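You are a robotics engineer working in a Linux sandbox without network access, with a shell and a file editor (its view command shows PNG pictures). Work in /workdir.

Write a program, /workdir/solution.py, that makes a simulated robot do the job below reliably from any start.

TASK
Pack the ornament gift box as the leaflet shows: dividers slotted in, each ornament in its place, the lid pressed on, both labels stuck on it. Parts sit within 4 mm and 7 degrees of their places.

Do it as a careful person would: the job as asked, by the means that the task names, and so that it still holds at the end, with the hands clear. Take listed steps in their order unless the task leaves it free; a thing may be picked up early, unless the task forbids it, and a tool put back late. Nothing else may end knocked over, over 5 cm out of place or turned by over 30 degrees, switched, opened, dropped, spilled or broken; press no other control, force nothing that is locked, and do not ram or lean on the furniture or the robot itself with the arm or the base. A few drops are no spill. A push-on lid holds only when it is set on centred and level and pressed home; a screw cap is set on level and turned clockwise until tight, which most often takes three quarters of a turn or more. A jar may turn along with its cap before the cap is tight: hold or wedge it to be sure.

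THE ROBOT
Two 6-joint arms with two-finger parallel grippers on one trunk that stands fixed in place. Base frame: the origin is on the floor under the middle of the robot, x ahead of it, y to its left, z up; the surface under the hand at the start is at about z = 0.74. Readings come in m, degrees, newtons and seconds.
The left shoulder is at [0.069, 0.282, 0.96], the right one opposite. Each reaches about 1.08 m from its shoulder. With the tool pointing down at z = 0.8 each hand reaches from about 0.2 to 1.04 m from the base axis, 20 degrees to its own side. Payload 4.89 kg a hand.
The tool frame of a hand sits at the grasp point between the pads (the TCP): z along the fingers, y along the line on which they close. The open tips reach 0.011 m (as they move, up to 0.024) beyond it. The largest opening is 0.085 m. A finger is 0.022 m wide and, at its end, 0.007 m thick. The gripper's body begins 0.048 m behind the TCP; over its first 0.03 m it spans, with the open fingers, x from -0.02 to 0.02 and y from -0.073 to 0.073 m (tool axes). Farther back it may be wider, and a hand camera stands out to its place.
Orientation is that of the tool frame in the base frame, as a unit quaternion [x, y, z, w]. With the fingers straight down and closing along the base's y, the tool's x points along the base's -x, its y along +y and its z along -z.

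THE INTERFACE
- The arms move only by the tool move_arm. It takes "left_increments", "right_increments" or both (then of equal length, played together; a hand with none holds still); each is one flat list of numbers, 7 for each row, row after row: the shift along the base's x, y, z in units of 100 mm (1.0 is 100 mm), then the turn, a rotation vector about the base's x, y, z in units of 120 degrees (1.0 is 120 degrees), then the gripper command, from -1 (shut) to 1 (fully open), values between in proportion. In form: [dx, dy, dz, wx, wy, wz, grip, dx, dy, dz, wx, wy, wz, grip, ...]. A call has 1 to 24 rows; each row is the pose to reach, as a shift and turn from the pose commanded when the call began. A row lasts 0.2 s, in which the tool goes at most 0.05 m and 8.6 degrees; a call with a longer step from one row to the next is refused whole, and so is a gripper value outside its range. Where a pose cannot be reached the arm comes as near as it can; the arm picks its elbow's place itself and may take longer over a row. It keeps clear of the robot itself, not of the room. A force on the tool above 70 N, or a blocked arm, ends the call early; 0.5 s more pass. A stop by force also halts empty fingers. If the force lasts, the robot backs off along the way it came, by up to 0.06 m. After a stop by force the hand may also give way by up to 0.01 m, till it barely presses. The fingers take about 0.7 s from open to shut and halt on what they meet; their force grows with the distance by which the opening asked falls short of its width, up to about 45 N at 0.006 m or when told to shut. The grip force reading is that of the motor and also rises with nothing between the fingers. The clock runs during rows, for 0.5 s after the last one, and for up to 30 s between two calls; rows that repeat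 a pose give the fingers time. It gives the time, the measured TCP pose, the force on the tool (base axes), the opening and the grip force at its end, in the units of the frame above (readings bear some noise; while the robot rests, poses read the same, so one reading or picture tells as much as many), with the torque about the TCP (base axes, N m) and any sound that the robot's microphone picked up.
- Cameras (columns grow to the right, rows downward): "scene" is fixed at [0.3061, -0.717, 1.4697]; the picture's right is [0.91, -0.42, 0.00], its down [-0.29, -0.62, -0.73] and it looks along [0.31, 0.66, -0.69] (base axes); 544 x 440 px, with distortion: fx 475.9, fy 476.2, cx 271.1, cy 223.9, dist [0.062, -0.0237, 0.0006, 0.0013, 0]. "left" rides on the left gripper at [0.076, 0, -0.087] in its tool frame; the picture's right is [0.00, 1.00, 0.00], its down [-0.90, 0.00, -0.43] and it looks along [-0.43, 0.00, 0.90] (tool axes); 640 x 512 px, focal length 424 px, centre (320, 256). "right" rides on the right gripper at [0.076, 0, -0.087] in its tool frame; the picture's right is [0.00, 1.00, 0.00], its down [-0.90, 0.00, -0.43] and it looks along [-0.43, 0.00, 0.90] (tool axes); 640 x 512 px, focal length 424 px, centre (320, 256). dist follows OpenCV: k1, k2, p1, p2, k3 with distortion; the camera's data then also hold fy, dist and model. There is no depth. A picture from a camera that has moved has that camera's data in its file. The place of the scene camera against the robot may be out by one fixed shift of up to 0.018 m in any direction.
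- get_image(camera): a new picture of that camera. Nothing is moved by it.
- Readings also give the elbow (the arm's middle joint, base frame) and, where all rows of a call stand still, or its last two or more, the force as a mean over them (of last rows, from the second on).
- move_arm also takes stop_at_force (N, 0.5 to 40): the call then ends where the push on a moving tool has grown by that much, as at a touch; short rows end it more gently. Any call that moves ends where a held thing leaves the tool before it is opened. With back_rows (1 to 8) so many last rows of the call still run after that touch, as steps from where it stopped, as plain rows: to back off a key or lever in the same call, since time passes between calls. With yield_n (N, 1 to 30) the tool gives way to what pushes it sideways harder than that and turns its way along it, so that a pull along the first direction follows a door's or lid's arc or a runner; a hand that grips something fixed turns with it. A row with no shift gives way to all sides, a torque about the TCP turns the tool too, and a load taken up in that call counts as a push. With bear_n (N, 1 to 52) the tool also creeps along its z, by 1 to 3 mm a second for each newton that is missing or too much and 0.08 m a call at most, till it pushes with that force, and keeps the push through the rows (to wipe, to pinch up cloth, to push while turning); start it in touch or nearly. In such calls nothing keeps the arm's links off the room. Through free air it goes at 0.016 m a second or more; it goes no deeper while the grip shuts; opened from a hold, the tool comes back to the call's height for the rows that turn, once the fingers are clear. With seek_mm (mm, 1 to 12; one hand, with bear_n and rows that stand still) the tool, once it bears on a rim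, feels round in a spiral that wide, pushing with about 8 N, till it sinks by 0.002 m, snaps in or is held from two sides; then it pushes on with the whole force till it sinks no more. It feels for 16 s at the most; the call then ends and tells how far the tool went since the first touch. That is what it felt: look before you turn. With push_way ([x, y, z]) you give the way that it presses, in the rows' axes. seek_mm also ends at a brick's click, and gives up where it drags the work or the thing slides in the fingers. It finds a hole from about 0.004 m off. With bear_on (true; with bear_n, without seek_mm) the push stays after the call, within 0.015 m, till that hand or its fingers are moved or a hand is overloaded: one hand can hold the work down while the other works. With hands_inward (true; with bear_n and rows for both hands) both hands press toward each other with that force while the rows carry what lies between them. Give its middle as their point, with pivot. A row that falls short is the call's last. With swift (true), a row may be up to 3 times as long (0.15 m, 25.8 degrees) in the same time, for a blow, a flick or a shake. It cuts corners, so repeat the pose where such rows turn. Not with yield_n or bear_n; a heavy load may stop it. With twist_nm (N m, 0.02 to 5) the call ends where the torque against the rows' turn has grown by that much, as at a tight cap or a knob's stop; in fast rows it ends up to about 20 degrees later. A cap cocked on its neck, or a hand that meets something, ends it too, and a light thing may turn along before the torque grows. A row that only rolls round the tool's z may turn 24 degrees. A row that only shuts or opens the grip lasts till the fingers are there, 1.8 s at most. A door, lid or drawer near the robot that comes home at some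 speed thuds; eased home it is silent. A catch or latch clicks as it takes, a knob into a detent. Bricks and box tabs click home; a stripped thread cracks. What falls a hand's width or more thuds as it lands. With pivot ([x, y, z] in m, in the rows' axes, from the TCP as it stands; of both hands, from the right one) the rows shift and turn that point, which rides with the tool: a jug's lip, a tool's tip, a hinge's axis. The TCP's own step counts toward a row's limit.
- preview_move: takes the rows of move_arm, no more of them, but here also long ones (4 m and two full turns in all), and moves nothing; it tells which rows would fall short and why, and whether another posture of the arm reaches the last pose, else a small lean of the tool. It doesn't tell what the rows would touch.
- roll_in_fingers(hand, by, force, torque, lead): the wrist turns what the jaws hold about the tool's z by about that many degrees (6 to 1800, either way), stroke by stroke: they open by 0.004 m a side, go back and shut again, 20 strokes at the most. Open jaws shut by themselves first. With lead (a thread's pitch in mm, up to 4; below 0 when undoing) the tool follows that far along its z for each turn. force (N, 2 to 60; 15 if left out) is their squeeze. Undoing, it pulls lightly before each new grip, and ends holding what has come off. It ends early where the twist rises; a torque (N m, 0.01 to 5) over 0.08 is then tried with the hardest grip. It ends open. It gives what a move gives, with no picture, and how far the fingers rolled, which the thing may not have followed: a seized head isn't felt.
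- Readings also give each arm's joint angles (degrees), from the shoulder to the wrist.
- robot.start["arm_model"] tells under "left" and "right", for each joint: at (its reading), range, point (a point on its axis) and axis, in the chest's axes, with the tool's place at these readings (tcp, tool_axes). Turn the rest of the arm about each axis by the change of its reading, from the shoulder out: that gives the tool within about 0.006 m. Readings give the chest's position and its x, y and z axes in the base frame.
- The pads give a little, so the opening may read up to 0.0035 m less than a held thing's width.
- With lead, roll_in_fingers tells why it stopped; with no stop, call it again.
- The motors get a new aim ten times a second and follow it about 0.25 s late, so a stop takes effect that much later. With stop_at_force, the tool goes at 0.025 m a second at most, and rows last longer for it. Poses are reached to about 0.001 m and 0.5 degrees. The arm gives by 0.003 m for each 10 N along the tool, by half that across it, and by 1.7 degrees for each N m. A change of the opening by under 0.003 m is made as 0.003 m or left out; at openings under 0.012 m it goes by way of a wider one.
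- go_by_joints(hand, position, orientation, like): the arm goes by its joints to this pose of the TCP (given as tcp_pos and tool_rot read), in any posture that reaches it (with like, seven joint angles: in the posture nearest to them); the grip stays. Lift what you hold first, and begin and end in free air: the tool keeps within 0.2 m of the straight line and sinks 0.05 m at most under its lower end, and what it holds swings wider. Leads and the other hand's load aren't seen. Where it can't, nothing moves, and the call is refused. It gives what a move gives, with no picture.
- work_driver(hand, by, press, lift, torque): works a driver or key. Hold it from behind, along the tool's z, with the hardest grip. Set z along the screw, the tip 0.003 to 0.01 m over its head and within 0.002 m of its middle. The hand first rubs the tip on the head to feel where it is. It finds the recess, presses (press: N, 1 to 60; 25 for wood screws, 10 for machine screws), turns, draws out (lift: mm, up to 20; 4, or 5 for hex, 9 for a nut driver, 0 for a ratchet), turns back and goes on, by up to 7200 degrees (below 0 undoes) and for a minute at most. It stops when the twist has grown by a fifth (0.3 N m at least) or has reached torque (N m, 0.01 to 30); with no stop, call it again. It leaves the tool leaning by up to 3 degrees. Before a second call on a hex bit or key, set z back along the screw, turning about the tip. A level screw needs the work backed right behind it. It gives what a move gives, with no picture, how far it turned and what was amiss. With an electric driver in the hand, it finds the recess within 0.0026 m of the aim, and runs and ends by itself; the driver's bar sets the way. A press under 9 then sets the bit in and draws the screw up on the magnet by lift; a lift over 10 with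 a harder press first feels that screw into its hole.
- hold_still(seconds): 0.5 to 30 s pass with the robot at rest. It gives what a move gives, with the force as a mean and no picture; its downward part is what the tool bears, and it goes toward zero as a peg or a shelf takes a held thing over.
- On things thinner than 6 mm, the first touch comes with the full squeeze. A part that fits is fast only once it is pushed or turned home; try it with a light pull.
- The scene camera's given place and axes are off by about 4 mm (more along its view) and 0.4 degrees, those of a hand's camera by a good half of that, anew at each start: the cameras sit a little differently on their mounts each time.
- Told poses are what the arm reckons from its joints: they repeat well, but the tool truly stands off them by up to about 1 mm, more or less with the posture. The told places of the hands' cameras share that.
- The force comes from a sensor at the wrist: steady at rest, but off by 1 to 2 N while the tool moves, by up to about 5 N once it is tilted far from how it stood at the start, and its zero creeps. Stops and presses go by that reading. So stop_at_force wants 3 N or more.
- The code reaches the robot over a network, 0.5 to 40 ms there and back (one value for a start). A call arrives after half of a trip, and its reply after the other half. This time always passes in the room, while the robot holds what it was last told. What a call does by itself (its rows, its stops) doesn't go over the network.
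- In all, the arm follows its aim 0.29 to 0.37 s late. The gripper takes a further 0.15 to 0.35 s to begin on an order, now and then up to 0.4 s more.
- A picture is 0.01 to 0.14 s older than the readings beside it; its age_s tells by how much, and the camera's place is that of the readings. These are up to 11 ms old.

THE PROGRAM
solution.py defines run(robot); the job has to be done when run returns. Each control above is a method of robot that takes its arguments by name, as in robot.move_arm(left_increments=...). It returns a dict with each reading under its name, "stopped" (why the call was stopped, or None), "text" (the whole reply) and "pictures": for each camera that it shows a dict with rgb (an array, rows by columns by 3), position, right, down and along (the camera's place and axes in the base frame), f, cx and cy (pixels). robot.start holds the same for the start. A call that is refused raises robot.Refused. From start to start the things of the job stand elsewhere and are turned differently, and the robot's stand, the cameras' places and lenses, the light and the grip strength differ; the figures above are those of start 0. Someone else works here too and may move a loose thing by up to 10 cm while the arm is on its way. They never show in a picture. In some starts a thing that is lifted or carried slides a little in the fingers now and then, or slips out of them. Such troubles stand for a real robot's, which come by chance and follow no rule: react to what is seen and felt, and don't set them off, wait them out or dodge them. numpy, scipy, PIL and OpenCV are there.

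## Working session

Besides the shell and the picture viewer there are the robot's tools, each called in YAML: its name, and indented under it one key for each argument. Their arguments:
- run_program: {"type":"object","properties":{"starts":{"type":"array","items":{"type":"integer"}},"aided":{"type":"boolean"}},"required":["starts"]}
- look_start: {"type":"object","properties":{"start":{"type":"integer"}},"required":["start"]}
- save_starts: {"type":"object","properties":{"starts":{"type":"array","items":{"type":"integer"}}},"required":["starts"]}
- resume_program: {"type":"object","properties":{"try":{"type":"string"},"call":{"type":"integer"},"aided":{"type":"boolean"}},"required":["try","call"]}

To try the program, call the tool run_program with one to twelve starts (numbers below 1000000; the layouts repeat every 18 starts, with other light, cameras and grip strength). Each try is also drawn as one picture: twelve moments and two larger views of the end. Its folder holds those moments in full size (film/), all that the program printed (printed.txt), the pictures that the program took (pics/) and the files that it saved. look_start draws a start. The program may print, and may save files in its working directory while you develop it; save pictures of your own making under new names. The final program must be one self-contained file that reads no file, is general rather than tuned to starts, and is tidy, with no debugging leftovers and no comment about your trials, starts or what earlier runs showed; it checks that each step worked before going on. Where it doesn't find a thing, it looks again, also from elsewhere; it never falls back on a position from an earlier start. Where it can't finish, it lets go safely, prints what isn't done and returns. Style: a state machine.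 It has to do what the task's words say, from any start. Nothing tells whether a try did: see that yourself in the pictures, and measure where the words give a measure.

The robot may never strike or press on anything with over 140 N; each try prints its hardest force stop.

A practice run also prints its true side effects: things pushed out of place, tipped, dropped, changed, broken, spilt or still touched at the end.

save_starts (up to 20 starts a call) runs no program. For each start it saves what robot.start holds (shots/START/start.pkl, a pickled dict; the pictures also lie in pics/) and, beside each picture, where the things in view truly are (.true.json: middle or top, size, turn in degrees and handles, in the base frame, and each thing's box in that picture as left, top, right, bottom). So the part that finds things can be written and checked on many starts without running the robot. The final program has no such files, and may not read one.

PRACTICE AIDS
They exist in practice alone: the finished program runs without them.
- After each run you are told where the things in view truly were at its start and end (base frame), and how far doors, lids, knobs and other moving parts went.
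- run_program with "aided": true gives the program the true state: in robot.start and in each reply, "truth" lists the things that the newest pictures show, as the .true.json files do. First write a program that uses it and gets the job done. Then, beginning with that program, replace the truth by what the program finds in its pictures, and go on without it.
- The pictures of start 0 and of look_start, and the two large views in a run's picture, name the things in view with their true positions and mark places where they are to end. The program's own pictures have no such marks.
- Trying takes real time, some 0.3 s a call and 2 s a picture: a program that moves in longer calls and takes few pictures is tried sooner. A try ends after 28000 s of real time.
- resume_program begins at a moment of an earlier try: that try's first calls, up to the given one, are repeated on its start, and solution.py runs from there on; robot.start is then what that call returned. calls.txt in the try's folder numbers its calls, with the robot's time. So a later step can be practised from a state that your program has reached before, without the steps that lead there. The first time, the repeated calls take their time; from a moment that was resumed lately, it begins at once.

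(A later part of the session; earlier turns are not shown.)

```bash
cd /workdir && cat src/25_outline.py src/26_fixtures.py
```

```text
# ------------------------------------------------------------------ fitting outlines

WARMER = np.array([1.0, 0.0, -1.0])
LIGHTER = np.array([0.33, 0.34, 0.33])
REDDER = np.array([1.0, 0.0, 0.0])


@dataclass
class Edge:
    """A straight edge. Seen from above, its left side exceeds its right side in `cue`.
    With `facing`, it shows only to a camera that stands on that side of it."""
    start: tuple
    end: tuple
    cue: np.ndarray
    facing: tuple = (0.0, 0.0, 0.0)


class Outline:
    """The edges of a thing, as points along them in the thing's own frame."""

    def __init__(self, edges, spacing=0.005):
        rows = []
        for edge in edges:
            start, run = np.array(edge.start, float), np.subtract(edge.end, edge.start)
            count = max(2, int(length(run) / spacing))
            rows += [np.r_[start + run * (k + 0.5) / count, run / length(run), edge.cue, edge.facing]
                     for k in range(count)]
        self.points, self.tangents, self.cues, self.facing = np.hsplit(np.array(rows), 4)

    def in_view(self, view, spots, yaw):
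        """For the thing at each spot: pixels, leftward normals and what can be seen."""
        axes = spin(yaw).T
        points = np.asarray(spots)[..., None, :] + self.points @ axes
        pixels = view.project(points)
        along = view.project(points + MM * self.tangents @ axes) - pixels
        along /= np.linalg.norm(along, axis=-1, keepdims=True) + 1e-9
        shown = ((view.pos - points) * (self.facing @ axes)).sum(-1) >= 0
        return pixels, along[..., ::-1] * [1, -1], shown, shown & view.lookup(view.clear, pixels)

    def contrast(self, colours_at, width):
        """How plainly the edges show, given the colours at a distance across them."""
        left, right = colours_at(width), colours_at(-width)
        return ((left - right) * self.cues).sum(-1) / (20 + (left + right).mean(-1) / 2)


class Lines(Outline):
    """An outline of thin light lines, as on clear plastic."""

    def contrast(self, colours_at, width):
        middle, left, right = (colours_at(k).mean(-1) for k in (0.0, 2.0, -2.0))
        return 3 * (middle - np.maximum(left, right)) / (20 + middle)


def sides(half_x, half_y, z, middle=(0.0, 0.0)):
    """Start, end and outward direction of a level rectangle's sides, anticlockwise."""
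    ring = np.array([(-1, -1), (1, -1), (1, 1), (-1, 1), (-1, -1)]) * [half_x, half_y] + middle
    outward = np.array([(0, -1, 0), (1, 0, 0), (0, 1, 0), (-1, 0, 0)], float)
    return [((*a, z), (*b, z), out) for a, b, out in zip(ring, ring[1:], outward)]


def span(half, step):
    count = int(round(half / step))
    return np.arange(-count, count + 1) * step


def search_outline(views, outline, spots, yaws, step):
    """The score and frame, out of these spots and yaws, at which the outline shows best."""
    best = (-np.inf, None)
    for yaw in yaws:
        total, weight = 0.0, 0.0
        for view in views:
            pixels, normals, shown, seen = outline.in_view(view, spots, yaw)
            width = max(1.5, step * view.f / length(spots.mean(0) - view.pos))
            contrast = outline.contrast(lambda k: view.sample(view.smooth, pixels + k * normals), width)
            total = total + (contrast / (np.abs(contrast) + 0.15) * seen).sum(1)
            weight = weight + 0.3 * shown.sum(1) + 0.7 * seen.sum(1)
        score = total / np.maximum(weight, 1)
        if score.max() > best[0]:
            best = (float(score.max()), Frame(spots[score.argmax()], float(yaw)))
    return best


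def home_in(views, outline, frame, reach, yaw_reach, finest=0.0006):
    """Searches round a frame in ever finer steps."""
    radius = np.linalg.norm(outline.points[:, :2], axis=1).max()
    while True:
        step = max(reach / 6, finest)
        yaw_step = np.degrees(step / radius)
        spots = frame.pos + corners(span(reach, step), span(reach, step), (0.0,))
        score, frame = search_outline(views, outline, spots, frame.yaw + span(yaw_reach, yaw_step), step)
        if step <= finest:
            return score, frame
        reach, yaw_reach = 2 * step, min(2 * yaw_step, yaw_reach)


def measure_edges(view, outline, frame, window=2.5):
    """The nearest edge at each point of an outline: indices, pixels and normals."""
    pixels, normals, _, seen = outline.in_view(view, frame.pos, frame.yaw)
    steps = span(window, 0.25)
    grid = (pixels[:, None] + steps[:, None, None, None] * normals[:, None]
            + span(3, 1)[:, None] * (normals[:, None, ::-1] * [1, -1]))
    contrast = outline.contrast(lambda k: view.sample(view.smooth, grid + k * normals[:, None]).mean(2), 0.75)
    peak = contrast.argmax(0)
    inner = np.clip(peak, 1, len(steps) - 2)
    before, top, after = (contrast[inner + k, np.arange(len(peak))] for k in (-1, 0, 1))
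    offset = steps[inner] + 0.125 * (after - before) / (2 * top - before - after + 1e-6)
    good = seen & (peak == inner) & (top > 0.04)
    return np.flatnonzero(good), (pixels + offset[:, None] * normals)[good], normals[good]


def misfit(view, outline, frame, measured):
    index, pixels, normals = measured
    return ((view.project(frame.place(outline.points[index])) - pixels) * normals).sum(1)


def fit_outline(views, outline, frame, free_height=False):
    """Fits a frame to the edges near it: the share of the outline that agrees, and the frame."""
    stiffness = np.array([0.05, 0.05, 0.05, 0.3 if free_height else 100.0])
    for _ in range(2):
        found = [measure_edges(view, outline, frame) for view in views]

        def errors(change):
            parts = [misfit(v, outline, frame.moved(change), m) for v, m in zip(views, found)]
            return np.concatenate(parts + [stiffness * change])

        result = least_squares(errors, np.zeros(4), loss="soft_l1", f_scale=0.3)
        frame = frame.moved(result.x)
    shown, seen = np.sum([[mask.sum() for mask in outline.in_view(view, frame.pos, frame.yaw)[2:]]
                          for view in views], 0)
    return (np.abs(result.fun[:-4]) < 0.8).sum() / max(seen, 0.5 * shown, 1), frame


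def fit_at_any_depth(view, outline, frame):
    """The frame in which a camera that is not yet calibrated sees an outline."""
    ray = (frame.pos - view.pos) / length(frame.pos - view.pos)
    tries = [home_in([view], outline, Frame(frame.pos + depth * ray, frame.yaw), 0.012, 3.0, 0.001)
             for depth in span(0.015, 0.003)]
    return fit_outline([view], outline, max(tries, key=lambda t: t[0])[1], free_height=True)


def calibrate(views, outline, frames):
    """A camera's error on its mount, from views of one thing and its rough frame in each."""
    frame, mount = Frame(at_height(frames[0].pos, RIM), frames[0].yaw), np.zeros(6)
    for _ in range(3):
        found = [measure_edges(v, outline, f) for v, f in zip(views, frames)]

        def errors(x):
            for view in views:
                view.remount(x[:6])
            parts = [misfit(v, outline, frame.moved(x[6:]), m) for v, m in zip(views, found)]
            return np.concatenate(parts + [np.repeat(x[:6] / [6, 6, 15, 0.6, 0.6, 0.6], 16)])

        result = least_squares(errors, np.r_[mount, 0, 0, 0], loss="soft_l1", f_scale=0.3)
        mount, frame = result.x[:6], frame.moved(result.x[6:])
        errors(np.r_[mount, 0, 0, 0])
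        frames = [frame] * len(views)
    return mount, frame, float(np.median(np.abs(result.fun[:-96])))


# ------------------------------------------------------------------ seeing the larger things

DIVIDER_TOP = TABLE + 0.042                 # as it stands in the rack
DIVIDER_HEIGHT = 0.036
LID_TOP = TABLE + 0.030                     # as it lies on the table
DISPENSER_TOP = TABLE + 0.040
LEAFLET_RISE = np.array([0.164, 0.0, 0.266])
RACK = [(0.108, -0.034), (0.078, 0.0), (0.078, 0.034)]   # half length and place of each divider


def divider_edges(half, y=0.0):
    edges = [Edge(a, b, REDDER) for a, b, _ in sides(half, 0.0015, 0.0, (0.0, y))]
    for side in (1, -1):
        face = [(side * x, y - side * 0.0015, z) for x, z in (
            (-half, 0), (-half, -DIVIDER_HEIGHT), (-0.06, -DIVIDER_HEIGHT),
            (0.06, -DIVIDER_HEIGHT), (half, -DIVIDER_HEIGHT), (half, 0))]
        edges += [Edge(face[k], face[k + 1], WARMER, (0, -side, 0)) for k in (0, 1, 3, 4)]
    return edges


def rack_outline(slots):
    """The rack with these dividers in it, as it stands out from the table."""
    edges = [Edge(a, b, WARMER) for a, b, _ in sides(0.053, 0.044, -0.032)]
    for half, y in slots:
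        edges += divider_edges(half, y)[4:]
        for first, last in ((-half, -0.06), (0.06, half)):
            edges += [Edge((first, y - 0.0015, 0), (last, y - 0.0015, 0), WARMER, (0, 1, 0)),
                      Edge((last, y + 0.0015, 0), (first, y + 0.0015, 0), WARMER, (0, -1, 0))]
    return Outline(edges, 0.011)


TRAY_SHAPE = ([Edge(a, b, WARMER, -out) for a, b, out in sides(0.112, 0.082, 0.0)]
              + [Edge(a, b, WARMER, out) for a, b, out in sides(0.112, 0.082, TABLE - RIM)])
TRAY_ROUGH = Outline(TRAY_SHAPE, 0.016)
TRAY_FINE = Outline(TRAY_SHAPE[:4]
                    + [Edge(a, b, LIGHTER, out) for a, b, out in sides(0.112, 0.082, 0.0)]
                    + [Edge(a, b, -LIGHTER, -out) for a, b, out in sides(0.109, 0.079, 0.0)])
LID = Lines([Edge(a, b, LIGHTER) for a, b, _ in sides(0.1133, 0.0833, 0.0)])
DISPENSER = Outline([Edge(a, b, np.array([0.0, 1.0, -1.0])) for a, b, _ in sides(0.0255, 0.0595, 0.0)], 0.004)
LEAFLET = Outline([Edge((0, 0.21, 0), (0, -0.21, 0), LIGHTER),
                   Edge((0, -0.21, 0), LEAFLET_RISE * 0.7 + (0, -0.21, 0), LIGHTER),
                   Edge(LEAFLET_RISE * 0.7 + (0, 0.21, 0), (0, 0.21, 0), LIGHTER)], 0.015)
TABLE_END = Outline([Edge((0.42, 0, 0), (0.95, 0, 0), WARMER)], 0.01)


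def scan(views, outline, spots, yaws, step):
    """Searches coarsely for an outline, and then finely: its score and frame."""
    _, frame = search_outline(views, outline, spots, yaws, step)
    return home_in(views, outline, frame, 1.5 * step, yaws[1] - yaws[0] if len(yaws) > 1 else 0.0, 0.001)


def on_kraft(views, spots):
    """Those of the spots at which some view shows kraft card."""
    masks = [cv2.blur(view.colours["kraft"].astype(np.float32), (15, 15)) > 0.3 for view in views]
    return spots[np.any([v.lookup(m & v.clear, v.project(spots)) for v, m in zip(views, masks)], 0)]


def find_tray(views):
    spots = on_kraft(views, corners(np.arange(0.3, 0.9, 0.01), np.arange(-0.3, 0.3, 0.01), (RIM,)))
    return scan(views, TRAY_ROUGH, spots, np.arange(0, 180, 5), 0.01) if len(spots) else (0.0, None)


def find_rack(views, slots, tray):
    spots = on_kraft(views, corners(np.arange(0.45, 1.1, 0.007), np.arange(-0.3, 0.3, 0.007), (TABLE + 0.015,)))
    spots = spots[(np.abs(tray.local(spots))[:, :2] > (0.14, 0.11)).any(1)] + (DIVIDER_TOP - TABLE - 0.015) * UP
    return scan(views, rack_outline(slots), spots, np.arange(-170, 0, 6), 0.007) if len(spots) else (0.0, None)


def find_leaflet(views):
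    spots = corners(np.arange(0.65, 1.15, 0.008), np.arange(-0.25, 0.25, 0.008), (TABLE,))
    return scan(views, LEAFLET, spots, span(6, 3), 0.008)


def find_left_wall(views):
    """The y of the wall at the table's left end, from the table's free right end."""
    spots = corners((0.0,), np.arange(-0.75, -0.45, 0.003), (TABLE,))
    return search_outline(views, TABLE_END, spots, [0.0], 0.003)[1].pos[1] + 1.255


def find_dispenser(views):
    """The dispenser's score and frame; the labels stand out over its -x side."""
    patches = []
    for view in views:
        mask = cv2.morphologyEx((view.colours["lime"] & view.clear).astype(np.uint8), cv2.MORPH_OPEN, disc(5))
        _, labels, stats, _ = cv2.connectedComponentsWithStats(mask)
        for k in np.flatnonzero(stats[1:, cv2.CC_STAT_AREA] > 300) + 1:
            patches.append(view.on_level(np.argwhere(labels == k)[:, ::-1], DISPENSER_TOP))
    best = (0.0, None)
    for points in patches:
        (x, y), (width, depth), yaw = cv2.minAreaRect((points[:, :2] / MM).astype(np.float32))
        frame = Frame(np.array([x * MM, y * MM, DISPENSER_TOP]), yaw + 90 * (width > depth))
        score, frame = home_in(views, DISPENSER, frame, 0.01, 6.0)
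        if score > best[0]:
            best = (score, Frame(frame.pos, wrap(frame.yaw + 180 * (frame.local(points.mean(0))[0] < 0))))
    return best


def fit_lid(view, bow, z):
    """The lid under a bow, its top at that height: the share of its outline that agrees, and its frame."""
    spots = at_height(bow, z) + corners(span(0.004, 0.001), span(0.004, 0.001), (0.0,))
    _, frame = search_outline([view], LID, spots, span(90, 0.5), 0.001)
    return fit_outline([view], LID, home_in([view], LID, frame, 0.002, 1.0)[1])
```

```bash
cd /workdir && cat src/27_ornaments.py
```

```text
# ------------------------------------------------------------------ seeing ornaments

@dataclass
class Shape:
    """An ornament as a body of revolution about its own x, lying on its side."""
    colour: str
    profile: list          # (place along x, radius) in millimetres
    rest: float            # height of its middle over what it lies on
    rough: bool = None     # tells it from the other round thing of its colour
    gaps: float = 0.0      # size of the gaps between its coloured parts

    @cached_property
    def points(self):
        angles = np.radians(np.arange(0, 360, 10))
        return MM * np.array([(s, r * np.cos(a), r * np.sin(a)) for s, r in self.profile for a in angles])

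    @property
    def half(self):
        return self.points.max(0)


def ball(radius):
    return [(radius * np.cos(a), radius * np.sin(a)) for a in np.radians(np.arange(0, 181, 10))]


SHAPES = {
    "red": Shape("red", ball(17.5), 0.0175, False),
    "gold": Shape("gold", ball(17.5), 0.0175, False),
    "yarn": Shape("red", ball(16.5), 0.016, True),
    "cone": Shape("gold", [(-19.5, 6), (-14.5, 13), (-6.5, 15.5), (1.5, 14), (10.5, 9), (17.5, 2)], 0.0148, True, 0.008),
    "cinnamon": Shape("brown", [(-50, 13), (50, 13)], 0.012, gaps=0.011),
    "sprig": Shape("green", [(-48, 5), (-36, 12), (0, 14), (28, 13), (40, 5)], 0.014, gaps=0.007),
    "bow": Shape("red", ball(22.5), 0.04, True, 0.006),
}
BERRIES = MM * np.array([(-19.3, 3.4, 11), (-1.5, 4.2, 11), (5.1, -7.3, 11), (17.8, 3.2, 11), (24.3, 3.5, 11)])
BAUBLES = ("red", "gold")
BALLS = BAUBLES + ("yarn",)


@dataclass(eq=False)
class Thing:
    kind: str
    frame: Frame
    blur: float = 1.0      # the less, the better it was seen

    def extent(self):
        """Points round its outline."""
        half = SHAPES[self.kind].half
        return self.frame.place(corners((-half[0], 0, half[0]), (-half[1], half[1]), (0.0,)))


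def disc(size):
    return cv2.getStructuringElement(cv2.MORPH_ELLIPSE, (int(size) | 1,) * 2)


def solid(view, shape, point):
    """The mask of a shape's colour, with its gaps filled as is right for a thing at that point."""
    mask = view.colours[shape.colour].astype(np.uint8)
    if shape.colour == "brown":
        mask = cv2.morphologyEx(mask, cv2.MORPH_OPEN, disc(0.003 * view.scale(point)))
    return cv2.morphologyEx(mask, cv2.MORPH_CLOSE, disc(max(shape.gaps, 0.002) * view.scale(point)))


def is_rough(view, point):
    """Whether a round thing shows dark gaps all over."""
    offsets = 0.011 * view.scale(point) * np.dstack(np.meshgrid(*[span(1, 0.05)] * 2))
    patch = cv2.GaussianBlur(np.log(view.sample(view.rgb[..., 0], view.project(point) + offsets) + 10), (0, 0), 1)
    return np.median(cv2.morphologyEx(patch, cv2.MORPH_BLACKHAT, disc(9))) > 0.01


def stencil(shape, yaw, cell):
    """A kernel that gives the share of a shape that is coloured, less half that of its surround."""
    offsets = span(shape.half[0] + 0.012, cell)
    local = np.dstack([*np.meshgrid(offsets, offsets, indexing="ij"), np.zeros((len(offsets),) * 2)]) @ spin(yaw)
    places, radii = MM * np.array(sorted(shape.profile)).T
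    inside = np.abs(local[..., 1]) < np.interp(local[..., 0], places, radii, left=-1, right=-1) - MM
    margin, around = (cv2.dilate(inside.astype(np.uint8), disc(2 * w / cell)) > 0 for w in (0.005, 0.01))
    around &= ~margin
    return (inside / inside.sum() - 0.5 * around / around.sum()).astype(np.float32)


def spot_ornaments(view, level=TABLE + 0.017, cell=0.002):
    """All that looks like an ornament in a picture, the plainest first."""
    rows, columns = view.clear.shape
    covered = view.on_level(corners((0, columns), (0, rows), (0,))[:, :2], level)
    low, high = np.maximum(covered.min(0)[:2], (0.15, -0.75)), np.minimum(covered.max(0)[:2], (1.3, 0.8))
    xs, ys = np.arange(low[0], high[0], cell), np.arange(low[1], high[1], cell)
    grid = np.dstack([*np.meshgrid(xs, ys, indexing="ij"), np.full((len(xs), len(ys)), level)])
    pixels = view.project(grid)
    seen, found = view.lookup(view.clear, pixels), []
    for kind, shape in SHAPES.items():
        mask = solid(view, shape, view.on_level(view.centre, level)).astype(np.float32)
        plan = view.sample(mask, pixels) * seen
        yaws = np.arange(0, 180, 7.5) if shape.half[0] > 0.03 else [0.0]
        scores = np.array([cv2.filter2D(plan, -1, stencil(shape, yaw, cell)) for yaw in yaws])
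        best = scores.max(0)
        for i, j in np.argwhere((best > 0.5) & (best == cv2.dilate(best, disc(0.02 / cell)))):
            if shape.rough is None or shape.rough == is_rough(view, grid[i, j]):
                found.append((best[i, j], Thing(kind, Frame(grid[i, j], float(yaws[scores[:, i, j].argmax()])))))
    things = []
    for score, thing in sorted(found, key=lambda f: -f[0]):
        if all((np.abs(t.frame.local(thing.frame.pos)) > SHAPES[t.kind].half + 0.006).any() for t in things):
            thing.blur = length(view.pos - thing.frame.pos) + (not view.sees(thing.extent()).all())
            things.append(thing)
    return things


def depth_outside(mask):
    """For each pixel, how far it lies outside the mask; negative inside."""
    outside, inside = (cv2.distanceTransform(m, cv2.DIST_L2, cv2.DIST_MASK_PRECISE) for m in (1 - mask, mask))
    return cv2.GaussianBlur(np.where(mask > 0, 0.5 - inside, outside - 0.5), (0, 0), 1)


def silhouette(view, points, count=90):
    """Points at even steps along the outline that a convex body shows."""
    pixels = view.project(points)
    ring = cv2.convexHull(pixels.astype(np.float32), returnPoints=False)[:, 0]
    ring = np.r_[ring, ring[0]]
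    run = np.r_[0, np.cumsum(np.linalg.norm(np.diff(pixels[ring], axis=0), axis=1))]
    steps = np.linspace(0, run[-1], count, endpoint=False)
    return np.column_stack([np.interp(steps, run, values) for values in points[ring].T])


def fit_ornament(views, kind, frame, stiffness=(0.1, 0.1, 0.1, 1.0)):
    """Fits an ornament's silhouette: the share of it that agrees, and its frame."""
    shape, start, change = SHAPES[kind], frame, np.zeros(5)
    maps = [depth_outside(solid(view, shape, frame.pos)) / (MM * view.scale(frame.pos)) for view in views]
    stiffness = np.repeat(np.r_[stiffness, 2.0], 8) / 8 ** 0.5
    for loss, scale in (("soft_l1", 2.0), ("soft_l1", 1.0), ("cauchy", 1.0), ("cauchy", 1.0)):
        rims = [silhouette(view, frame.place(shape.points)) for view in views]
        rims = [frame.local(rim[view.sees(rim)]) for view, rim in zip(views, rims)]

        def errors(x):
            parts = [map_coordinates(m, v.project(start.moved(x[:4]).place(rim)).T[::-1], order=1, mode="nearest") - x[4]
                     for v, m, rim in zip(views, maps, rims)]
            return np.concatenate(parts + [stiffness * np.repeat(x, 8)])

        result = least_squares(errors, change, loss=loss, f_scale=scale, ftol=1e-3)
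        change, frame = result.x, start.moved(result.x[:4])
    misses = np.abs(result.fun[:-len(stiffness)])
    return (misses < 1 + shape.gaps / 0.005).sum() / max(len(misses), 30), frame


def match_berries(views, frame):
    """The share of a sprig's berries that show where they should, and the frame in which they do."""
    maps = [cv2.GaussianBlur(v.colours["red"].astype(np.float32), (0, 0), 0.0015 * v.scale(frame.pos)) for v in views]
    best = (0.0, frame)
    for reach, step, yaws in ((0.012, 0.0015, np.r_[span(12, 3), 180 + span(12, 3)]), (0.002, 0.0005, span(3, 0.5))):
        heights = span(reach / 3, step) if len(views) > 1 else (0.0,)
        spots = best[1].pos + corners(span(reach, step), span(reach, step), heights)
        for yaw in best[1].yaw + yaws:
            berries = spots[:, None] + BERRIES @ spin(yaw).T
            score = np.mean([v.sample(m, v.project(berries)).mean(1) for v, m in zip(views, maps)], 0)
            if score.max() > best[0]:
                best = (float(score.max()), Frame(spots[score.argmax()], float(yaw)))
    return best


def find_cap(views, kind, centre):
    """The direction from a bauble's middle to its cap; None if no view shows the cap."""
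    heights = np.linspace(-1, 1, 3000)
    angles = np.arange(len(heights)) * np.pi * (3 - 5 ** 0.5)
    ways = np.column_stack([np.sqrt(1 - heights ** 2) * wave(angles) for wave in (np.cos, np.sin)] + [heights])
    best = (0.55, None)
    for view in views:
        shown = ways[ways @ (view.pos - centre) > 0.45 * length(view.pos - centre)]
        bare = view.colours["silver"] & ~view.colours[SHAPES[kind].colour]
        spot = disc(0.0085 * view.scale(centre)).astype(np.float32)
        shares = cv2.filter2D(bare.astype(np.float32), -1, spot / spot.sum())
        score = view.lookup(shares, view.project(centre + 0.019 * shown))
        score *= view.lookup(bare, view.project(centre + 0.0175 * shown))
        if score.max() > best[0]:
            way = shown[score > score.max() - 0.05].mean(0)
            best = (float(score.max()), way / length(way))
    return best[1]
```

```bash
cd /workdir && cat src/30_arm.py src/40_bench.py
```

```text
# ------------------------------------------------------------------ arms

class Trouble(Exception):
    """A step did not go as planned."""


@dataclass
class Pose:
    """A tool pose. At `yaw` the hand camera looks that way and the fingers close across it;
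    `lean` tips the fingers toward a level direction by its length in degrees."""
    pos: np.ndarray
    yaw: float
    lean: tuple = (0.0, 0.0, 0.0)

    @cached_property
    def axes(self):
        return turn([self.lean[1], -self.lean[0], 0.0]) @ spin(self.yaw) @ DOWNWARD

    def shifted(self, shift):
        return replace(self, pos=self.pos + shift)

    def raised(self, height):
        return self.shifted(height * UP)

    def at_height(self, z):
        return replace(self, pos=at_height(self.pos, z))

    def backed(self, distance):
        return self.shifted(-distance * self.axes[:, 2])

    def toward(self, other, share):
        return Pose(self.pos + share * (other.pos - self.pos), self.yaw + share * (other.yaw - self.yaw),
                    np.add(self.lean, share * np.subtract(other.lean, self.lean)))


def pose_from(pos, axes, yaw_near):
    tilt = np.degrees(np.arccos(np.clip(-axes[2, 2], -1, 1)))
    lean = flat(axes[:, 2]) * tilt / (length(axes[:2, 2]) + 1e-9)
    upright = turn([-lean[1], lean[0], 0.0]) @ axes
    return Pose(np.array(pos, float), yaw_near + wrap(bearing(-upright[:, 0]) - yaw_near), lean)


def aimed(target, yaw, distance, lean=(0.0, 0.0, 0.0)):
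    """The pose from which the hand camera looks straight at a target."""
    pose = Pose(np.zeros(3), yaw, lean)
    return pose.shifted(target - pose.axes @ (CAMERA_AT + distance * CAMERA_ALONG))


def tips_at(point, yaw, lean=(0.0, 0.0, 0.0), opening=0.0):
    """The pose that has the middle between the finger tips at a point."""
    return Pose(np.array(point, float), yaw, lean).backed(tip_reach(opening))


def steps_between(start, end, step, angle):
    """Poses from after `start` to `end`, no farther apart than that step and angle."""
    change = np.degrees(Rotation.from_matrix(end.axes @ start.axes.T).magnitude())
    count = int(max(length(end.pos - start.pos) / step, max(change, abs(end.yaw - start.yaw)) / angle)) + 1
    return [start.toward(end, (k + 1) / count) for k in range(count)]


@lru_cache(maxsize=None)
def hand_spheres(opening):
    """The hand as rows of x, y, z and radius in tool axes, a safety margin included."""
    tip, half = tip_reach(opening), opening / 2
    section = [(0, 0), (6.5, 0), (6.5, 6), (13, 8), (13, 16), (0, 12), (13, 26), (13, 36), (24, 44)]
    finger = [(x, half + y * MM, tip - z * MM, 0.002) for x in span(0.011, 0.0055) for y, z in section]
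    knuckle = [(x, y, z, 0.012) for x in (-0.011, 0.011) for y, z in (
        (half + 0.02, -0.026), (0.038 + 0.3 * opening, -0.045), (0.053 + 0.13 * opening, -0.064), (0.015, -0.055))]
    side = np.array(finger + knuckle)
    return np.vstack([side, side * [1, -1, 1, 1], (0, 0, -0.1, 0.048), (0, 0, -0.14, 0.048), (0, 0, -0.19, 0.05),
                      (0.082, 0, -0.1, 0.034), (0.05, 0, -0.12, 0.03), (-0.035, 0, -0.098, 0.032)])


class Arm:
    """One arm with its gripper and camera."""
    UPPER, FORE, SIDE_STEP, WRIST, HAND = 0.425, 0.392, 0.134, 0.1, 0.242

    def __init__(self, robot, name):
        self.robot, self.name = robot, name
        self.side = 1.0 if name == "left" else -1.0
        self.base = np.array([0.06, 0.42 * self.side, 0.96])
        self.reading = robot.start
        self.mount = np.zeros(6)
        self.grey = None
        self.asked = 0.085
        self.load = None        # while it carries something: spheres round that, in tool axes
        self.park = Pose(np.array([0.4, 0.35 if name == "left" else -0.46, 1.08]), 0.0)
        self.pose = pose_from(*self._measured(), 0.0)

    def _measured(self):
        quaternion = self.reading[self.name + "_tool_rot"]
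        return np.array(self.reading[self.name + "_tcp_pos"]), Rotation.from_quat(quaternion).as_matrix()

    @property
    def opening(self):
        return self.reading[self.name + "_gripper_width"]

    @property
    def force(self):
        return np.array(self.reading[self.name + "_ft_force"])

    @property
    def actual(self):
        return pose_from(*self._measured(), self.pose.yaw)

    @property
    def holds(self):
        """Whether something keeps the fingers apart."""
        return self.opening > self.asked + 0.0009

    def outward(self, point):
        """The direction from the arm's base to a point."""
        return bearing(np.asarray(point) - self.base)

    def unwound(self, pose):
        """The same pose, its yaw counted as the wrist has to turn to it."""
        return replace(pose, yaw=self.outward(pose.pos) + wrap(pose.yaw - self.outward(pose.pos)))

    def joints(self, pose):
        """Elbow, forearm's end and the two wrist joints at a pose; None if it is out of range."""
        axes = pose.axes
        hand_root = pose.pos - self.HAND * axes[:, 2]
        radius = length(flat(hand_root - self.base))
        if radius < 0.25:
            return None
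        ahead = heading(self.outward(hand_root) + self.side * np.degrees(np.arcsin(self.SIDE_STEP / radius)))
        left = np.cross(UP, ahead)
        link = np.cross(axes[:, 2], left)
        if length(link) < 0.3:
            return None
        link /= length(link)
        roll = np.degrees(np.arctan2(np.cross(axes[:, 0], link) @ axes[:, 2], -link @ axes[:, 0]))
        wrist = hand_root - self.WRIST * link
        forearm_end = wrist + self.side * self.SIDE_STEP * left
        reach = forearm_end - self.base
        distance = length(reach)
        if not 0.17 < distance < self.UPPER + self.FORE - 0.005 or abs(roll) > 170:
            return None
        bend = np.arccos((self.UPPER ** 2 + distance ** 2 - self.FORE ** 2) / (2 * self.UPPER * distance))
        rise = np.arctan2(reach[2], reach @ ahead) + bend
        elbow = self.base + self.UPPER * (np.cos(rise) * ahead + np.sin(rise) * UP)
        return elbow, forearm_end, wrist, hand_root

    def spheres(self, pose, opening):
        """Forearm, hand and load at a pose, as rows of centre and radius; None if out of range."""
        joints = self.joints(pose)
        if joints is None:
            return None
        elbow, forearm_end, wrist, hand_root = joints
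        links = np.vstack([np.linspace(elbow, forearm_end, 5), wrist, hand_root])
        hand = hand_spheres(round(opening, 3))
        hand = hand if self.load is None else np.vstack([hand, self.load])
        return np.vstack([np.c_[links, np.full(len(links), 0.07)],
                          np.c_[pose.pos + hand[:, :3] @ pose.axes.T, hand[:, 3]]])

    def _rows(self, poses, opening):
        rows = []
        for pose in poses:
            change = Rotation.from_matrix(pose.axes @ self.pose.axes.T).as_rotvec(degrees=True)
            rows += [*(pose.pos - self.pose.pos) / 0.1, *change / 120, np.clip(opening / 0.0425 - 1, -1, 1)]
        return {self.name + "_increments": [float(value) for value in rows]}

    def _play(self, poses, opening, **options):
        """One call with a row for each pose. Returns why it stopped early, or None."""
        self.reading = self.robot.move_arm(**self._rows(poses, opening), **options)
        self.pose, self.asked = poses[-1], opening
        if self.reading["stopped"]:
            self.pose = self.actual
        return self.reading["stopped"]

    def reaches(self, *poses):
        """Whether the robot says that it can go through these poses."""
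        path = [self.pose, *poses]
        rows = [row for a, b in zip(path, path[1:]) for row in steps_between(a, b, 0.4, 60)]
        try:
            return "every row is in reach" in self.robot.preview_move(**self._rows(rows, self.asked))["text"]
        except self.robot.Refused:
            return False

    def follow(self, *poses, step=0.045, opening=None, rest=1, **options):
        """Goes through the poses in straight lines. Returns why it stopped early, or None."""
        path = [self.pose, *poses]
        rows = [row for a, b in zip(path, path[1:]) for row in steps_between(a, b, step, 7.5)] + path[-1:] * rest
        while rows:
            part, rows = rows[:22], rows[22:]
            stopped = self._play(part, self.asked if opening is None else opening, **options)
            if stopped and "left the tool" in stopped and (self.load is None or self.holds):
                nearest = min(range(len(part)), key=lambda k: length(part[k].pos - self.pose.pos)
                              + 0.002 * abs(part[k].yaw - self.pose.yaw))
                rows = steps_between(self.pose, part[nearest], step, 7.5) + part[nearest + 1:] + rows
            elif stopped:
                return stopped
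        return None

    def go(self, *poses, **options):
        """As `follow`, where nothing should be in the way."""
        stopped = self.follow(*poses, **options)
        if stopped:
            raise Trouble(f"the {self.name} arm {stopped.split(';')[0]}")
        if length(self.actual.pos - self.pose.pos) > 0.006:
            self.pose = self.actual
            raise Trouble(f"the {self.name} arm fell short")

    def touch(self, pose, force, step=0.004):
        """Goes slowly to a pose; True if it met something with that force on the way."""
        stopped = self.follow(pose, step=step, rest=0, stop_at_force=force)
        if stopped and "force" not in stopped:
            raise Trouble(f"the {self.name} arm {stopped.split(';')[0]}")
        return bool(stopped)

    def grip(self, opening):
        """Sets the fingers; opening them ends the carrying of a load."""
        if opening > self.asked:
            self.load = None
        self._play([self.pose] * 2, opening)

    def look(self):
        picture = self.robot.get_image(camera=self.name)["pictures"][self.name]
        return View(picture, self.opening, self.mount, self.grey)


@dataclass
class Hold:
    """How a thing sits in the fingers: the tool's pose in the thing's own frame."""
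    tool: Pose

    @staticmethod
    def of(frame, pose):
        return Hold(Pose(frame.local(pose.pos), pose.yaw - frame.yaw, np.asarray(pose.lean) @ spin(frame.yaw)))

    def pose(self, arm, frame, tilt=0.0):
        """The tool's pose with the thing at a frame, its +x end lowered by `tilt` degrees."""
        axes = spin(frame.yaw) @ turn([0.0, tilt, 0.0])
        return arm.unwound(pose_from(frame.pos + axes @ self.tool.pos, axes @ self.tool.axes, 0.0))

    def frame(self, pose):
        """Where the thing is, with the tool at a pose."""
        yaw = pose.yaw - self.tool.yaw
        return Frame(pose.pos - spin(yaw) @ self.tool.pos, yaw)

    def load(self, points, radius):
        """Spheres round these points of the thing, in tool axes."""
        return np.c_[(np.asarray(points) - self.tool.pos) @ self.tool.axes, np.full(len(points), radius)]


# ------------------------------------------------------------------ the workplace

CRUISE = 0.88
OPEN = 0.085
WORLD = Frame(np.zeros(3), 0.0)


def block(frame, middle, half, rounding=0.0, rise=0.0):
    """An obstacle: a box with rounded edges, its +x end raised by `rise` degrees."""
    return np.r_[frame.place(middle), (spin(frame.yaw) @ turn([0.0, -rise, 0.0])).ravel(), half, rounding]


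def clearance(blocks, spheres):
    """The least gap between some blocks and some spheres."""
    if spheres is None:
        return -np.inf
    local = (spheres[:, :3] - blocks[:, None, :3]) @ blocks[:, 3:12].reshape(-1, 3, 3)
    beyond = np.abs(local) - blocks[:, None, 12:15]
    distance = np.linalg.norm(np.maximum(beyond, 0), axis=-1) + np.minimum(beyond.max(-1), 0)
    return float((distance - blocks[:, 15:] - spheres[:, 3]).min())


class Bench:
    """The two arms and all that is known of the table."""
    SURVEY = [("right", 0.55, -0.36), ("left", 0.48, 0.3), ("left", 0.86, 0.3),
              ("right", 0.88, -0.36), ("right", 0.82, -0.03), ("right", 0.48, -0.03)]

    def __init__(self, robot):
        self.arms = {name: Arm(robot, name) for name in ("left", "right")}
        self.arm = self.arms["right"]       # the one at work
        self.tray = self.rack = self.leaflet = self.dispenser = self.lid = self.left_wall = None
        self.racked = list(RACK)
        self.things = []                    # ornaments that are not packed
        self.packed = []                    # places in the tray that are filled
        self.views = []                     # of the last survey
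        self.surveys = 0
        self.label_turn = None              # which way round the labels go on

    def other(self, arm):
        return self.arms["right" if arm.name == "left" else "left"]

    # ---- obstacles

    def leaflet_block(self):
        return block(self.leaflet, LEAFLET_RISE / 2 + (0.05, 0, -0.031), (0.157, 0.212, 0.06), rise=58.3)

    def room(self, arm, other_at=None):
        """The tall obstacles for an arm; the other arm is parked unless its pose is given."""
        other = self.other(arm)
        spheres = other.spheres(other_at or other.park, 0.0)
        return np.array([block(WORLD, (0.0, 0, 0.4), (0.15, 0.6, 0.41)), self.leaflet_block(),
                         block(WORLD, (0.6, self.left_wall + 0.5, 1), (1, 0.5, 1)),
                         block(self.leaflet, (0.7, 0, 0), (0.5, 1, 1))]
                        + [block(WORLD, s[:3], (0, 0, 0), s[3]) for s in spheres if s[3] > 0.01])

    def clutter(self, but=None, level=TABLE):
        """The table, taken to be at that level, and the low things on it."""
        blocks = [block(WORLD, (0.6, 0, level - 0.101), (1, 1, 0.1)),
                  block(self.dispenser, (-0.012, 0, -0.02), (0.04, 0.06, 0.02)),
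                  block(self.rack, (0, 0, -0.035), (0.053, 0.044, 0.007)),
                  block(self.tray, (0, 0, -0.042), (0.112, 0.082, 0.001))]
        blocks += [block(self.rack, (0, slot[1], -0.018), (slot[0], 0.0015, 0.018))
                   for slot in self.racked if slot is not but]
        blocks += [block(self.tray, (x, 0, -0.022), (0.0015, 0.082, 0.022)) for x in (-0.1105, -0.0573, 0.0573, 0.1105)]
        blocks += [block(self.tray, (0, y, -0.022), (0.112, 0.0015, 0.022)) for y in (-0.0805, 0.0, 0.0805)]
        if self.lid and self.lid is not but:
            blocks += [block(self.lid, (0, 0, -0.015), (0.114, 0.084, 0.015)), block(self.lid, (0, 0, 0), (0, 0, 0), 0.024)]
        for thing in self.things + [Thing(kind, self.in_tray(place)) for kind, place in self.packed]:
            half = SHAPES[thing.kind].half
            if thing is not but:
                blocks.append(block(thing.frame, (0, 0, 0), (max(half[0] - 0.75 * half[1], 0) * (thing.kind not in BALLS), 0, 0), half[1]))
        return np.array(blocks)

    def in_tray(self, place):
        """The frame at (x, y, height over the tray's floor, yaw) of the tray."""
        return Frame(at_height(self.tray.place((place[0], place[1], 0.0)), FLOOR + place[2]), self.tray.yaw + place[3])

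    # ---- moving

    def route(self, arm, goal, blocks, start=None):
        """Poses that take an arm clear over the table to a goal; None if there are none."""
        start = start or arm.pose

        def gap(pose):
            return clearance(blocks, arm.spheres(pose, arm.asked))

        def is_free(a, b):
            return all(gap(pose) >= least for pose in steps_between(a, b, 0.025, 15))

        def ways_up(pose):
            raised = [pose.at_height(max(pose.pos[2], z)).shifted(-pull * heading(arm.outward(pose.pos)))
                      for z, pull in ((CRUISE, 0), (CRUISE, 0.03), (CRUISE, 0.07), (0.95, 0), (0.95, 0.1), (1.03, 0.18))]
            return (top for top in raised if is_free(pose, top))

        least = min(0.0, gap(goal), max(gap(start), -0.05)) - MM
        if least == -np.inf:
            return None
        for via in ([], [arm.park.at_height(0.98).shifted((0.1, -0.1 * arm.side, 0))]):
            for first in ways_up(start):
                for last in ways_up(goal):
                    path = [first, *via, last]
                    if all(is_free(a, b) for a, b in zip(path, path[1:])):
                        return path + [goal]
        return None

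    def travel(self, arm, goal, other_at=None, **options):
        """Takes an arm to a pose, after parking the other one unless that stays at `other_at`."""
        other = self.other(arm)
        if other_at is None and length(other.pose.pos - other.park.pos) > 0.01:
            self.travel(other, other.park, arm.pose)
        self.arm = arm
        path = self.route(arm, goal, np.vstack([self.room(arm, other_at), self.clutter()]))
        if path is None:
            raise Trouble(f"the {arm.name} arm has no free way")
        arm.go(*path, **options)

    def is_free(self, arm, poses, opening, blocks):
        return all(clearance(blocks, arm.spheres(pose, opening)) >= 0 for pose in poses)

    def nearer_first(self, point):
        return sorted(self.arms.values(), key=lambda arm: length(arm.base - point) - 0.1 * (arm is self.arm))

    # ---- looking

    def viewpoints(self, arm, point, distance, slant=0.0, yaws=None):
        """Free poses from which an arm sees a point; first those that look down at it with that slant."""
        blocks = np.vstack([self.room(arm), self.clutter()])
        yaws = arm.outward(point) + span(150, 30) if yaws is None else yaws
        choices = [(abs(25 + pitch - slant) + 0.06 * abs(yaw - arm.pose.yaw), yaw, pitch)
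                   for yaw in yaws for pitch in (-22, -10, 0, 12, 25, 38)]
        for _, yaw, pitch in sorted(choices):
            pose = arm.unwound(aimed(point, yaw, distance, pitch * heading(yaw)))
            if self.is_free(arm, [pose], OPEN, blocks):
                yield pose

    def look_at(self, point, distance=0.22, arm=None, **options):
        """A close picture of a point, taken with an empty hand."""
        for arm in [arm] if arm else self.nearer_first(point):
            for pose in self.viewpoints(arm, point, distance, **options):
                if self.route(arm, pose, self.room(arm)):
                    self.travel(arm, pose, opening=OPEN, rest=2)
                    return arm.look()
        raise Trouble("no arm can look there")

    def survey(self):
        """Pictures of the whole table from high up, each time from somewhat other places."""
        shift = 0.05 * heading(140 * self.surveys) * (self.surveys > 0)
        views = {name: [] for name in self.arms}
        for arm in self.arms.values():
            arm.go(arm.pose.at_height(max(arm.pose.pos[2], 1.08)), opening=0.0 if self.surveys % 2 else OPEN)
        for (name, x, y), (next_name, *_) in zip(self.SURVEY, self.SURVEY[1:] + self.SURVEY[1:2]):
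            arm = self.arms[name]
            arm.go(aimed(np.array([x, y, TABLE]) + shift * (1, 0.4, 0), 0.0, 0.48, (-20.0, 0.0, 0.0)), rest=2)
            views[name].append(arm.look())
            if name != next_name:
                arm.go(arm.park)
        for name, arm in self.arms.items():
            arm.grey = table_grey(views[name]) if arm.grey is None else arm.grey
            for view in views[name]:
                view.grey = arm.grey
        self.views = views["right"] + views["left"]
        self.surveys += 1

    def is_ornament(self, thing, view):
        """Not if it is printed on the leaflet, off the table, the lid's bow or already packed."""
        pos = thing.frame.pos
        sight = np.c_[np.linspace(view.pos, pos, 40), np.zeros(40)]
        taken = [self.in_tray(place).pos for _, place in self.packed]
        taken += [view.on_level(view.project(self.lid.pos + 0.012 * UP), pos[2])] if self.lid else []
        return (clearance(self.leaflet_block()[None], sight) > 0 and pos[1] < self.left_wall
                and -0.62 < self.leaflet.local(pos)[0] < 0.2 and all(length(flat(pos - p)) > 0.02 for p in taken))

    def note(self, view):
        """Brings the list of ornaments up to date with a picture."""
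        spotted = [thing for thing in spot_ornaments(view) if self.is_ornament(thing, view)]

        def same(a, b):
            reach = SHAPES[a.kind].half[0] * (0.8 if max(a.blur, b.blur) > 1 else 0.3) + 0.012
            return SHAPES[a.kind].colour == SHAPES[b.kind].colour and length(flat(a.frame.pos - b.frame.pos)) < reach

        for old in list(self.things):
            new = next((thing for thing in spotted if same(old, thing)), None)
            if new and new.blur > old.blur + 0.1:
                spotted.remove(new)
            elif new or (view.sees(old.extent()).all() and length(view.pos - old.frame.pos) < old.blur + 0.1):
                self.things.remove(old)
        self.things += spotted

    def track_tray(self, view):
        """Measures the tray anew in a picture; False if it is not where it was."""
        _, frame = home_in([view], TRAY_FINE, self.tray, 0.005, 2.0)
        share, frame = fit_outline([view], TRAY_FINE, frame)
        if share > 0.4:
            self.tray = frame
        return share > 0.4

    def refind_tray(self, arm):
        """Looks for the tray round its last place, with whatever the hand holds."""
        views = []
        for pose in itertools.islice(self.viewpoints(arm, self.tray.pos, 0.36, slant=15), 0, 8, 4):
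            self.travel(arm, pose, rest=2)
            views.append(arm.look())
        spots = self.tray.pos + corners(span(0.14, 0.01), span(0.14, 0.01), (0.0,))
        score, frame = scan(views, TRAY_ROUGH, spots, self.tray.yaw + span(85, 5), 0.01)
        if score < 0.3:
            raise Trouble("the tray is not to be seen")
        self.tray = fit_outline(views, TRAY_FINE, home_in(views, TRAY_FINE, frame, 0.004, 2.0)[1])[1]

    def free_spots(self):
        """Bare places on the table where a thing can be put down for a while."""
        spots = corners(np.arange(max(0.34, self.leaflet.pos[0] - 0.52), 0.85, 0.03), np.arange(-0.4, 0.4, 0.03), (TABLE,))
        around = corners(span(0.045, 0.015), span(0.045, 0.015), (0.0,))
        blocks = np.vstack([self.clutter()[1:], self.leaflet_block()])
        bare = []
        for spot in spots:
            kraft = [v.lookup(v.colours["kraft"], v.project(spot + around)).mean()
                     for v in self.views if v.sees(spot + around).all()]
            gap = clearance(blocks, np.r_[spot + 0.015 * UP, 0.0][None])
            if kraft and min(kraft) < 0.03 and gap > 0.065:
                bare.append((length(spot - self.tray.pos) - 4 * min(gap, 0.1), tuple(spot)))
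        return [np.array(spot) for _, spot in sorted(bare)]
```

```bash
cd /workdir && cat src/50_steps.py
```

```text
# ------------------------------------------------------------------ the steps of the job

class State(Enum):
    FIND = "find"           # measure the part from close by
    SEARCH = "search"       # look over the whole table again
    PICK = "pick"
    SET_ASIDE = "set_aside"  # put it down where it can be taken in a better way
    PLACE = "place"
    CHECK = "check"
    CORRECT = "correct"
    RECOVER = "recover"
    DONE = "done"


@dataclass
class Move:
    """How a part is to be taken and held; with `aside`, it goes there instead of to its place."""
    arm: Arm
    pick: Pose
    opening: float
    hold: Hold
    aside: Frame = None
    turn: float = 0.0       # of a part that fits both ways round


class Step:
    """One step of the leaflet. Each state is a method that returns the next state."""
    vital = True            # the later steps make no sense without it

    def __init__(self, bench, name):
        self.bench, self.name = bench, name
        self.move = None

    def search(self):
        self.bench.survey()
        for view in self.bench.views:
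            self.bench.note(view)
        return State.FIND

    def recover(self):
        arm = self.bench.arm
        if arm.pose.pos[2] < CRUISE - 0.03:
            arm.follow(arm.pose.backed(0.05), step=0.015)
        if arm.load is not None and arm.holds:
            return State.PLACE
        arm.load = None
        return State.CHECK

    def let_go(self):
        """Puts down whatever is still held, on a bare part of the table."""
        arm = self.bench.arm
        if arm.load is not None and arm.holds:
            for spot in self.bench.free_spots():
                above = arm.unwound(replace(arm.pose, pos=at_height(spot, CRUISE)))
                if self.bench.route(arm, above, self.bench.room(arm)):
                    self.bench.travel(arm, above)
                    arm.touch(above.at_height(TABLE + 0.026), 4)
                    arm.grip(arm.opening + 0.01)
                    arm.go(above)
                    return

    def grasp_gap(self, arm, pick, opening, width, blocks):
        """How freely a hand can come down to a pick and close there."""
        return min(clearance(blocks, arm.spheres(pose, fingers)) for pose, fingers in (
            (pick, opening), (pick, width), (pick.backed(0.02), opening), (pick.backed(0.05), OPEN)))

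    def can_go(self, arm, *goals):
        """Whether an arm can go to these poses one after the other."""
        path = [arm.pose]
        for goal in goals:
            way = self.bench.route(arm, goal, self.bench.room(arm), path[-1])
            if way is None:
                return False
            path += way
        return True

    def hover(self):
        """Takes the open hand to just over the pick, and a picture from there."""
        self.bench.travel(self.move.arm, self.move.pick.backed(0.05), opening=OPEN, rest=2)
        return self.move.arm.look()

    def take(self, squeeze, widths, points, radius):
        """Comes down from `hover`, grips and lifts. The part has spheres of that radius round its points."""
        arm, pick = self.move.arm, self.move.pick
        arm.grip(self.move.opening)
        arm.go(pick.backed(0.035), rest=0)
        if arm.touch(pick, 6) and length(arm.pose.pos - pick.pos) > 0.003:
            raise Trouble("the fingers met something on the way down")
        arm.grip(squeeze)
        if not (arm.holds and widths[0] < arm.opening < widths[1]):
            found = arm.opening
            arm.grip(self.move.opening)
            raise Trouble(f"the fingers closed to {found / MM:.1f} mm")
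        arm.load = self.move.hold.load(points, radius)
        arm.go(pick.backed(0.06), step=0.012, rest=0)

    def show_tray(self, pose, **options):
        """Carries the part to a pose over the tray and measures the tray from there."""
        arm = self.move.arm
        self.bench.travel(arm, pose, rest=2, **options)
        if not arm.holds:
            raise Trouble("it has slipped out of the fingers")
        view = arm.look()
        if not self.bench.track_tray(view):
            self.bench.refind_tray(arm)
            raise Trouble("the tray was not where it had been")
        return view

    def feel_top(self, arm, point, yaw, force):
        """Presses on a point with shut fingers: how much higher than expected it was found."""
        pose = arm.unwound(tips_at(point, yaw))
        self.bench.travel(arm, pose.raised(0.025), opening=0.0, rest=3)
        met = arm.touch(pose.raised(-0.009), force)
        height = arm.actual.pos[2] - pose.pos[2] if met else -np.inf
        arm.go(pose.raised(0.025), rest=0)
        return height


class Survey(Step):
    """Finds what stands on the table, and each hand camera's error on its mount."""

    def __init__(self, bench):
        super().__init__(bench, "looking over the table")
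        self.views = []

    def find(self):
        bench = self.bench
        bench.survey()
        self.views += bench.views
        tray_score, bench.tray = find_tray(self.views)
        leaflet_score, bench.leaflet = find_leaflet(self.views)
        dispenser_score, bench.dispenser = find_dispenser(self.views)
        if tray_score < 0.3 or leaflet_score < 0.15 or dispenser_score < 0.15:
            return State.FIND
        rack_score, bench.rack = find_rack(self.views, RACK, bench.tray)
        bench.left_wall = find_left_wall(self.views)
        for view in bench.views:
            bench.note(view)
        return State.CHECK if rack_score > 0.15 else State.FIND

    def check(self):
        bench = self.bench
        for arm in bench.arms.values():
            views = []
            for side, height in ((-80, 0.19), (-80, 0.06), (80, 0.06), (80, 0.19)):
                yaw = arm.outward(bench.tray.pos) + side
                bench.travel(arm, Pose(bench.tray.pos + height * UP - 0.03 * heading(yaw), yaw), opening=OPEN, rest=2)
                views.append(arm.look())
            frames = [fit_at_any_depth(view, TRAY_FINE, bench.tray)[1] for view in views]
            mount, frame, error = calibrate(views, TRAY_FINE, frames)
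            if error > 0.5:
                bench.refind_tray(arm)
                return State.CHECK
            arm.mount, bench.tray = mount, frame
        Lid(bench).measure()
        return State.DONE

    def recover(self):
        return State.FIND


class Divider(Step):
    """Takes a divider from the rack and slots it into the tray."""

    def __init__(self, bench, name, slot, x):
        super().__init__(bench, name)
        self.slot, self.half = slot, slot[0]
        self.place_in_tray = (x, 0.0, DIVIDER_HEIGHT, 90.0 if x else 0.0)
        self.outline = Outline(divider_edges(self.half), 0.004)
        self.frame = None

    def measure(self, view, near, reach):
        _, frame = home_in([view], self.outline, near, reach, 3.0)
        share, frame = fit_outline([view], self.outline, frame)
        return frame if share > 0.45 else None

    def find(self):
        bench = self.bench
        expected = Frame(bench.rack.place((0.0, self.slot[1], 0.0)), bench.rack.yaw)
        view = bench.look_at(expected.pos, 0.26, slant=15)
        bench.note(view)
        self.frame = self.measure(view, expected, 0.012)
        if self.frame is None:
            return State.SEARCH
        bench.rack = Frame(self.frame.place((0.0, -self.slot[1], 0.0)), self.frame.yaw)
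        return State.PICK

    def search(self):
        super().search()
        score, frame = find_rack(self.bench.views, self.bench.racked, self.bench.tray)
        if score > 0.15:
            self.bench.rack = frame
        return State.FIND

    def plan(self):
        bench = self.bench
        goal = bench.in_tray(self.place_in_tray)
        offsets = (0.022, -0.022, 0.045, -0.045) if self.place_in_tray[0] else (0.0, 0.03, -0.03)
        clutter = bench.clutter(but=self.slot)
        for lean in (0, 15, -15, 30, -30, 42, -42, 52, -52):
            for arm in bench.nearer_first(self.frame.pos):
                room, moves = bench.room(arm), []
                for offset, twist, turned in itertools.product(offsets, (0, 180), (0, 180)):
                    hold = Hold(tips_at((offset, 0.0, -0.018 + abs(lean) * 0.00012), twist, (lean, 0.0, 0.0)))
                    pick, put = hold.pose(arm, self.frame), hold.pose(arm, goal.moved((0, 0, turned)))
                    if (self.grasp_gap(arm, pick, 0.018, 0.0, np.vstack([room, clutter])) >= 0
                            and bench.is_free(arm, [pick.backed(0.06), put, put.raised(0.06)], 0.0, room)
                            and abs(offset - 0.05 * np.tan(np.radians(lean))) < self.half + 0.01):
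                        cost = abs(pick.yaw - arm.outward(pick.pos)) + abs(put.yaw - arm.outward(put.pos))
                        moves.append((cost + 3000 * abs(offset), len(moves), Move(arm, pick, 0.018, hold, turn=turned), put))
                for _, _, move, put in sorted(moves):
                    if self.can_go(arm, move.pick.backed(0.05), put.raised(0.06)):
                        return move
        raise Trouble("no arm can take it")

    def pick(self):
        self.move = move = self.plan()
        frame = self.measure(self.hover(), self.frame, 0.004)
        if frame is None:
            return State.FIND
        move.pick = move.hold.pose(move.arm, frame)
        self.take(0.0, (0.0005, 0.006), corners(span(self.half, self.half / 4), (0,), (-0.018,)), 0.022)
        return State.PLACE

    def place(self):
        bench, move, arm = self.bench, self.move, self.move.arm

        def pose(along, bottom, tilt=0.0):
            goal = bench.in_tray(self.place_in_tray).moved((0, 0, move.turn))
            return move.hold.pose(arm, Frame(at_height(goal.place((along, 0, 0)), bottom + DIVIDER_HEIGHT), goal.yaw), tilt)

        self.show_tray(pose(0.0, RIM + 0.03))
        tilt = np.degrees(0.006 / self.half)
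        arm.go(pose(-0.005, RIM + 0.014, tilt), step=0.02)
        if arm.touch(pose(-0.005, RIM + 0.002, tilt), 5):
            raise Trouble("its lower end did not go into the tray")
        arm.go(pose(0.0022, RIM + 0.002, tilt), step=0.003)
        if arm.touch(pose(0.0022, RIM - 0.004), 6) or arm.touch(pose(0.0012, RIM - 0.008), 6):
            raise Trouble("it caught on the way in")
        arm.touch(pose(0.0012, FLOOR - 0.003), 10)
        if arm.actual.pos[2] > pose(0.0, FLOOR + 0.004).pos[2]:
            raise Trouble("it did not go all the way down")
        arm.grip(0.012)
        arm.go(arm.pose.backed(0.04), step=0.015, rest=0)
        return State.CHECK

    def check(self):
        bench = self.bench
        if not bench.track_tray(bench.look_at(bench.tray.pos, 0.26, bench.arm, slant=15)):
            bench.refind_tray(bench.arm)
        goal, arm = bench.in_tray(self.place_in_tray), bench.arm
        yaw = arm.outward(goal.pos) + wrap(goal.yaw - arm.outward(goal.pos), 180)
        heights = [self.feel_top(arm, goal.place((x, 0.0, 0.0)), yaw, 6) for x in (-0.035, 0.035)]
        if min(heights) < -0.004:
            return State.FIND
        if max(heights) > 0.003:
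            return State.CHECK
        bench.racked.remove(self.slot)
        return State.DONE
```

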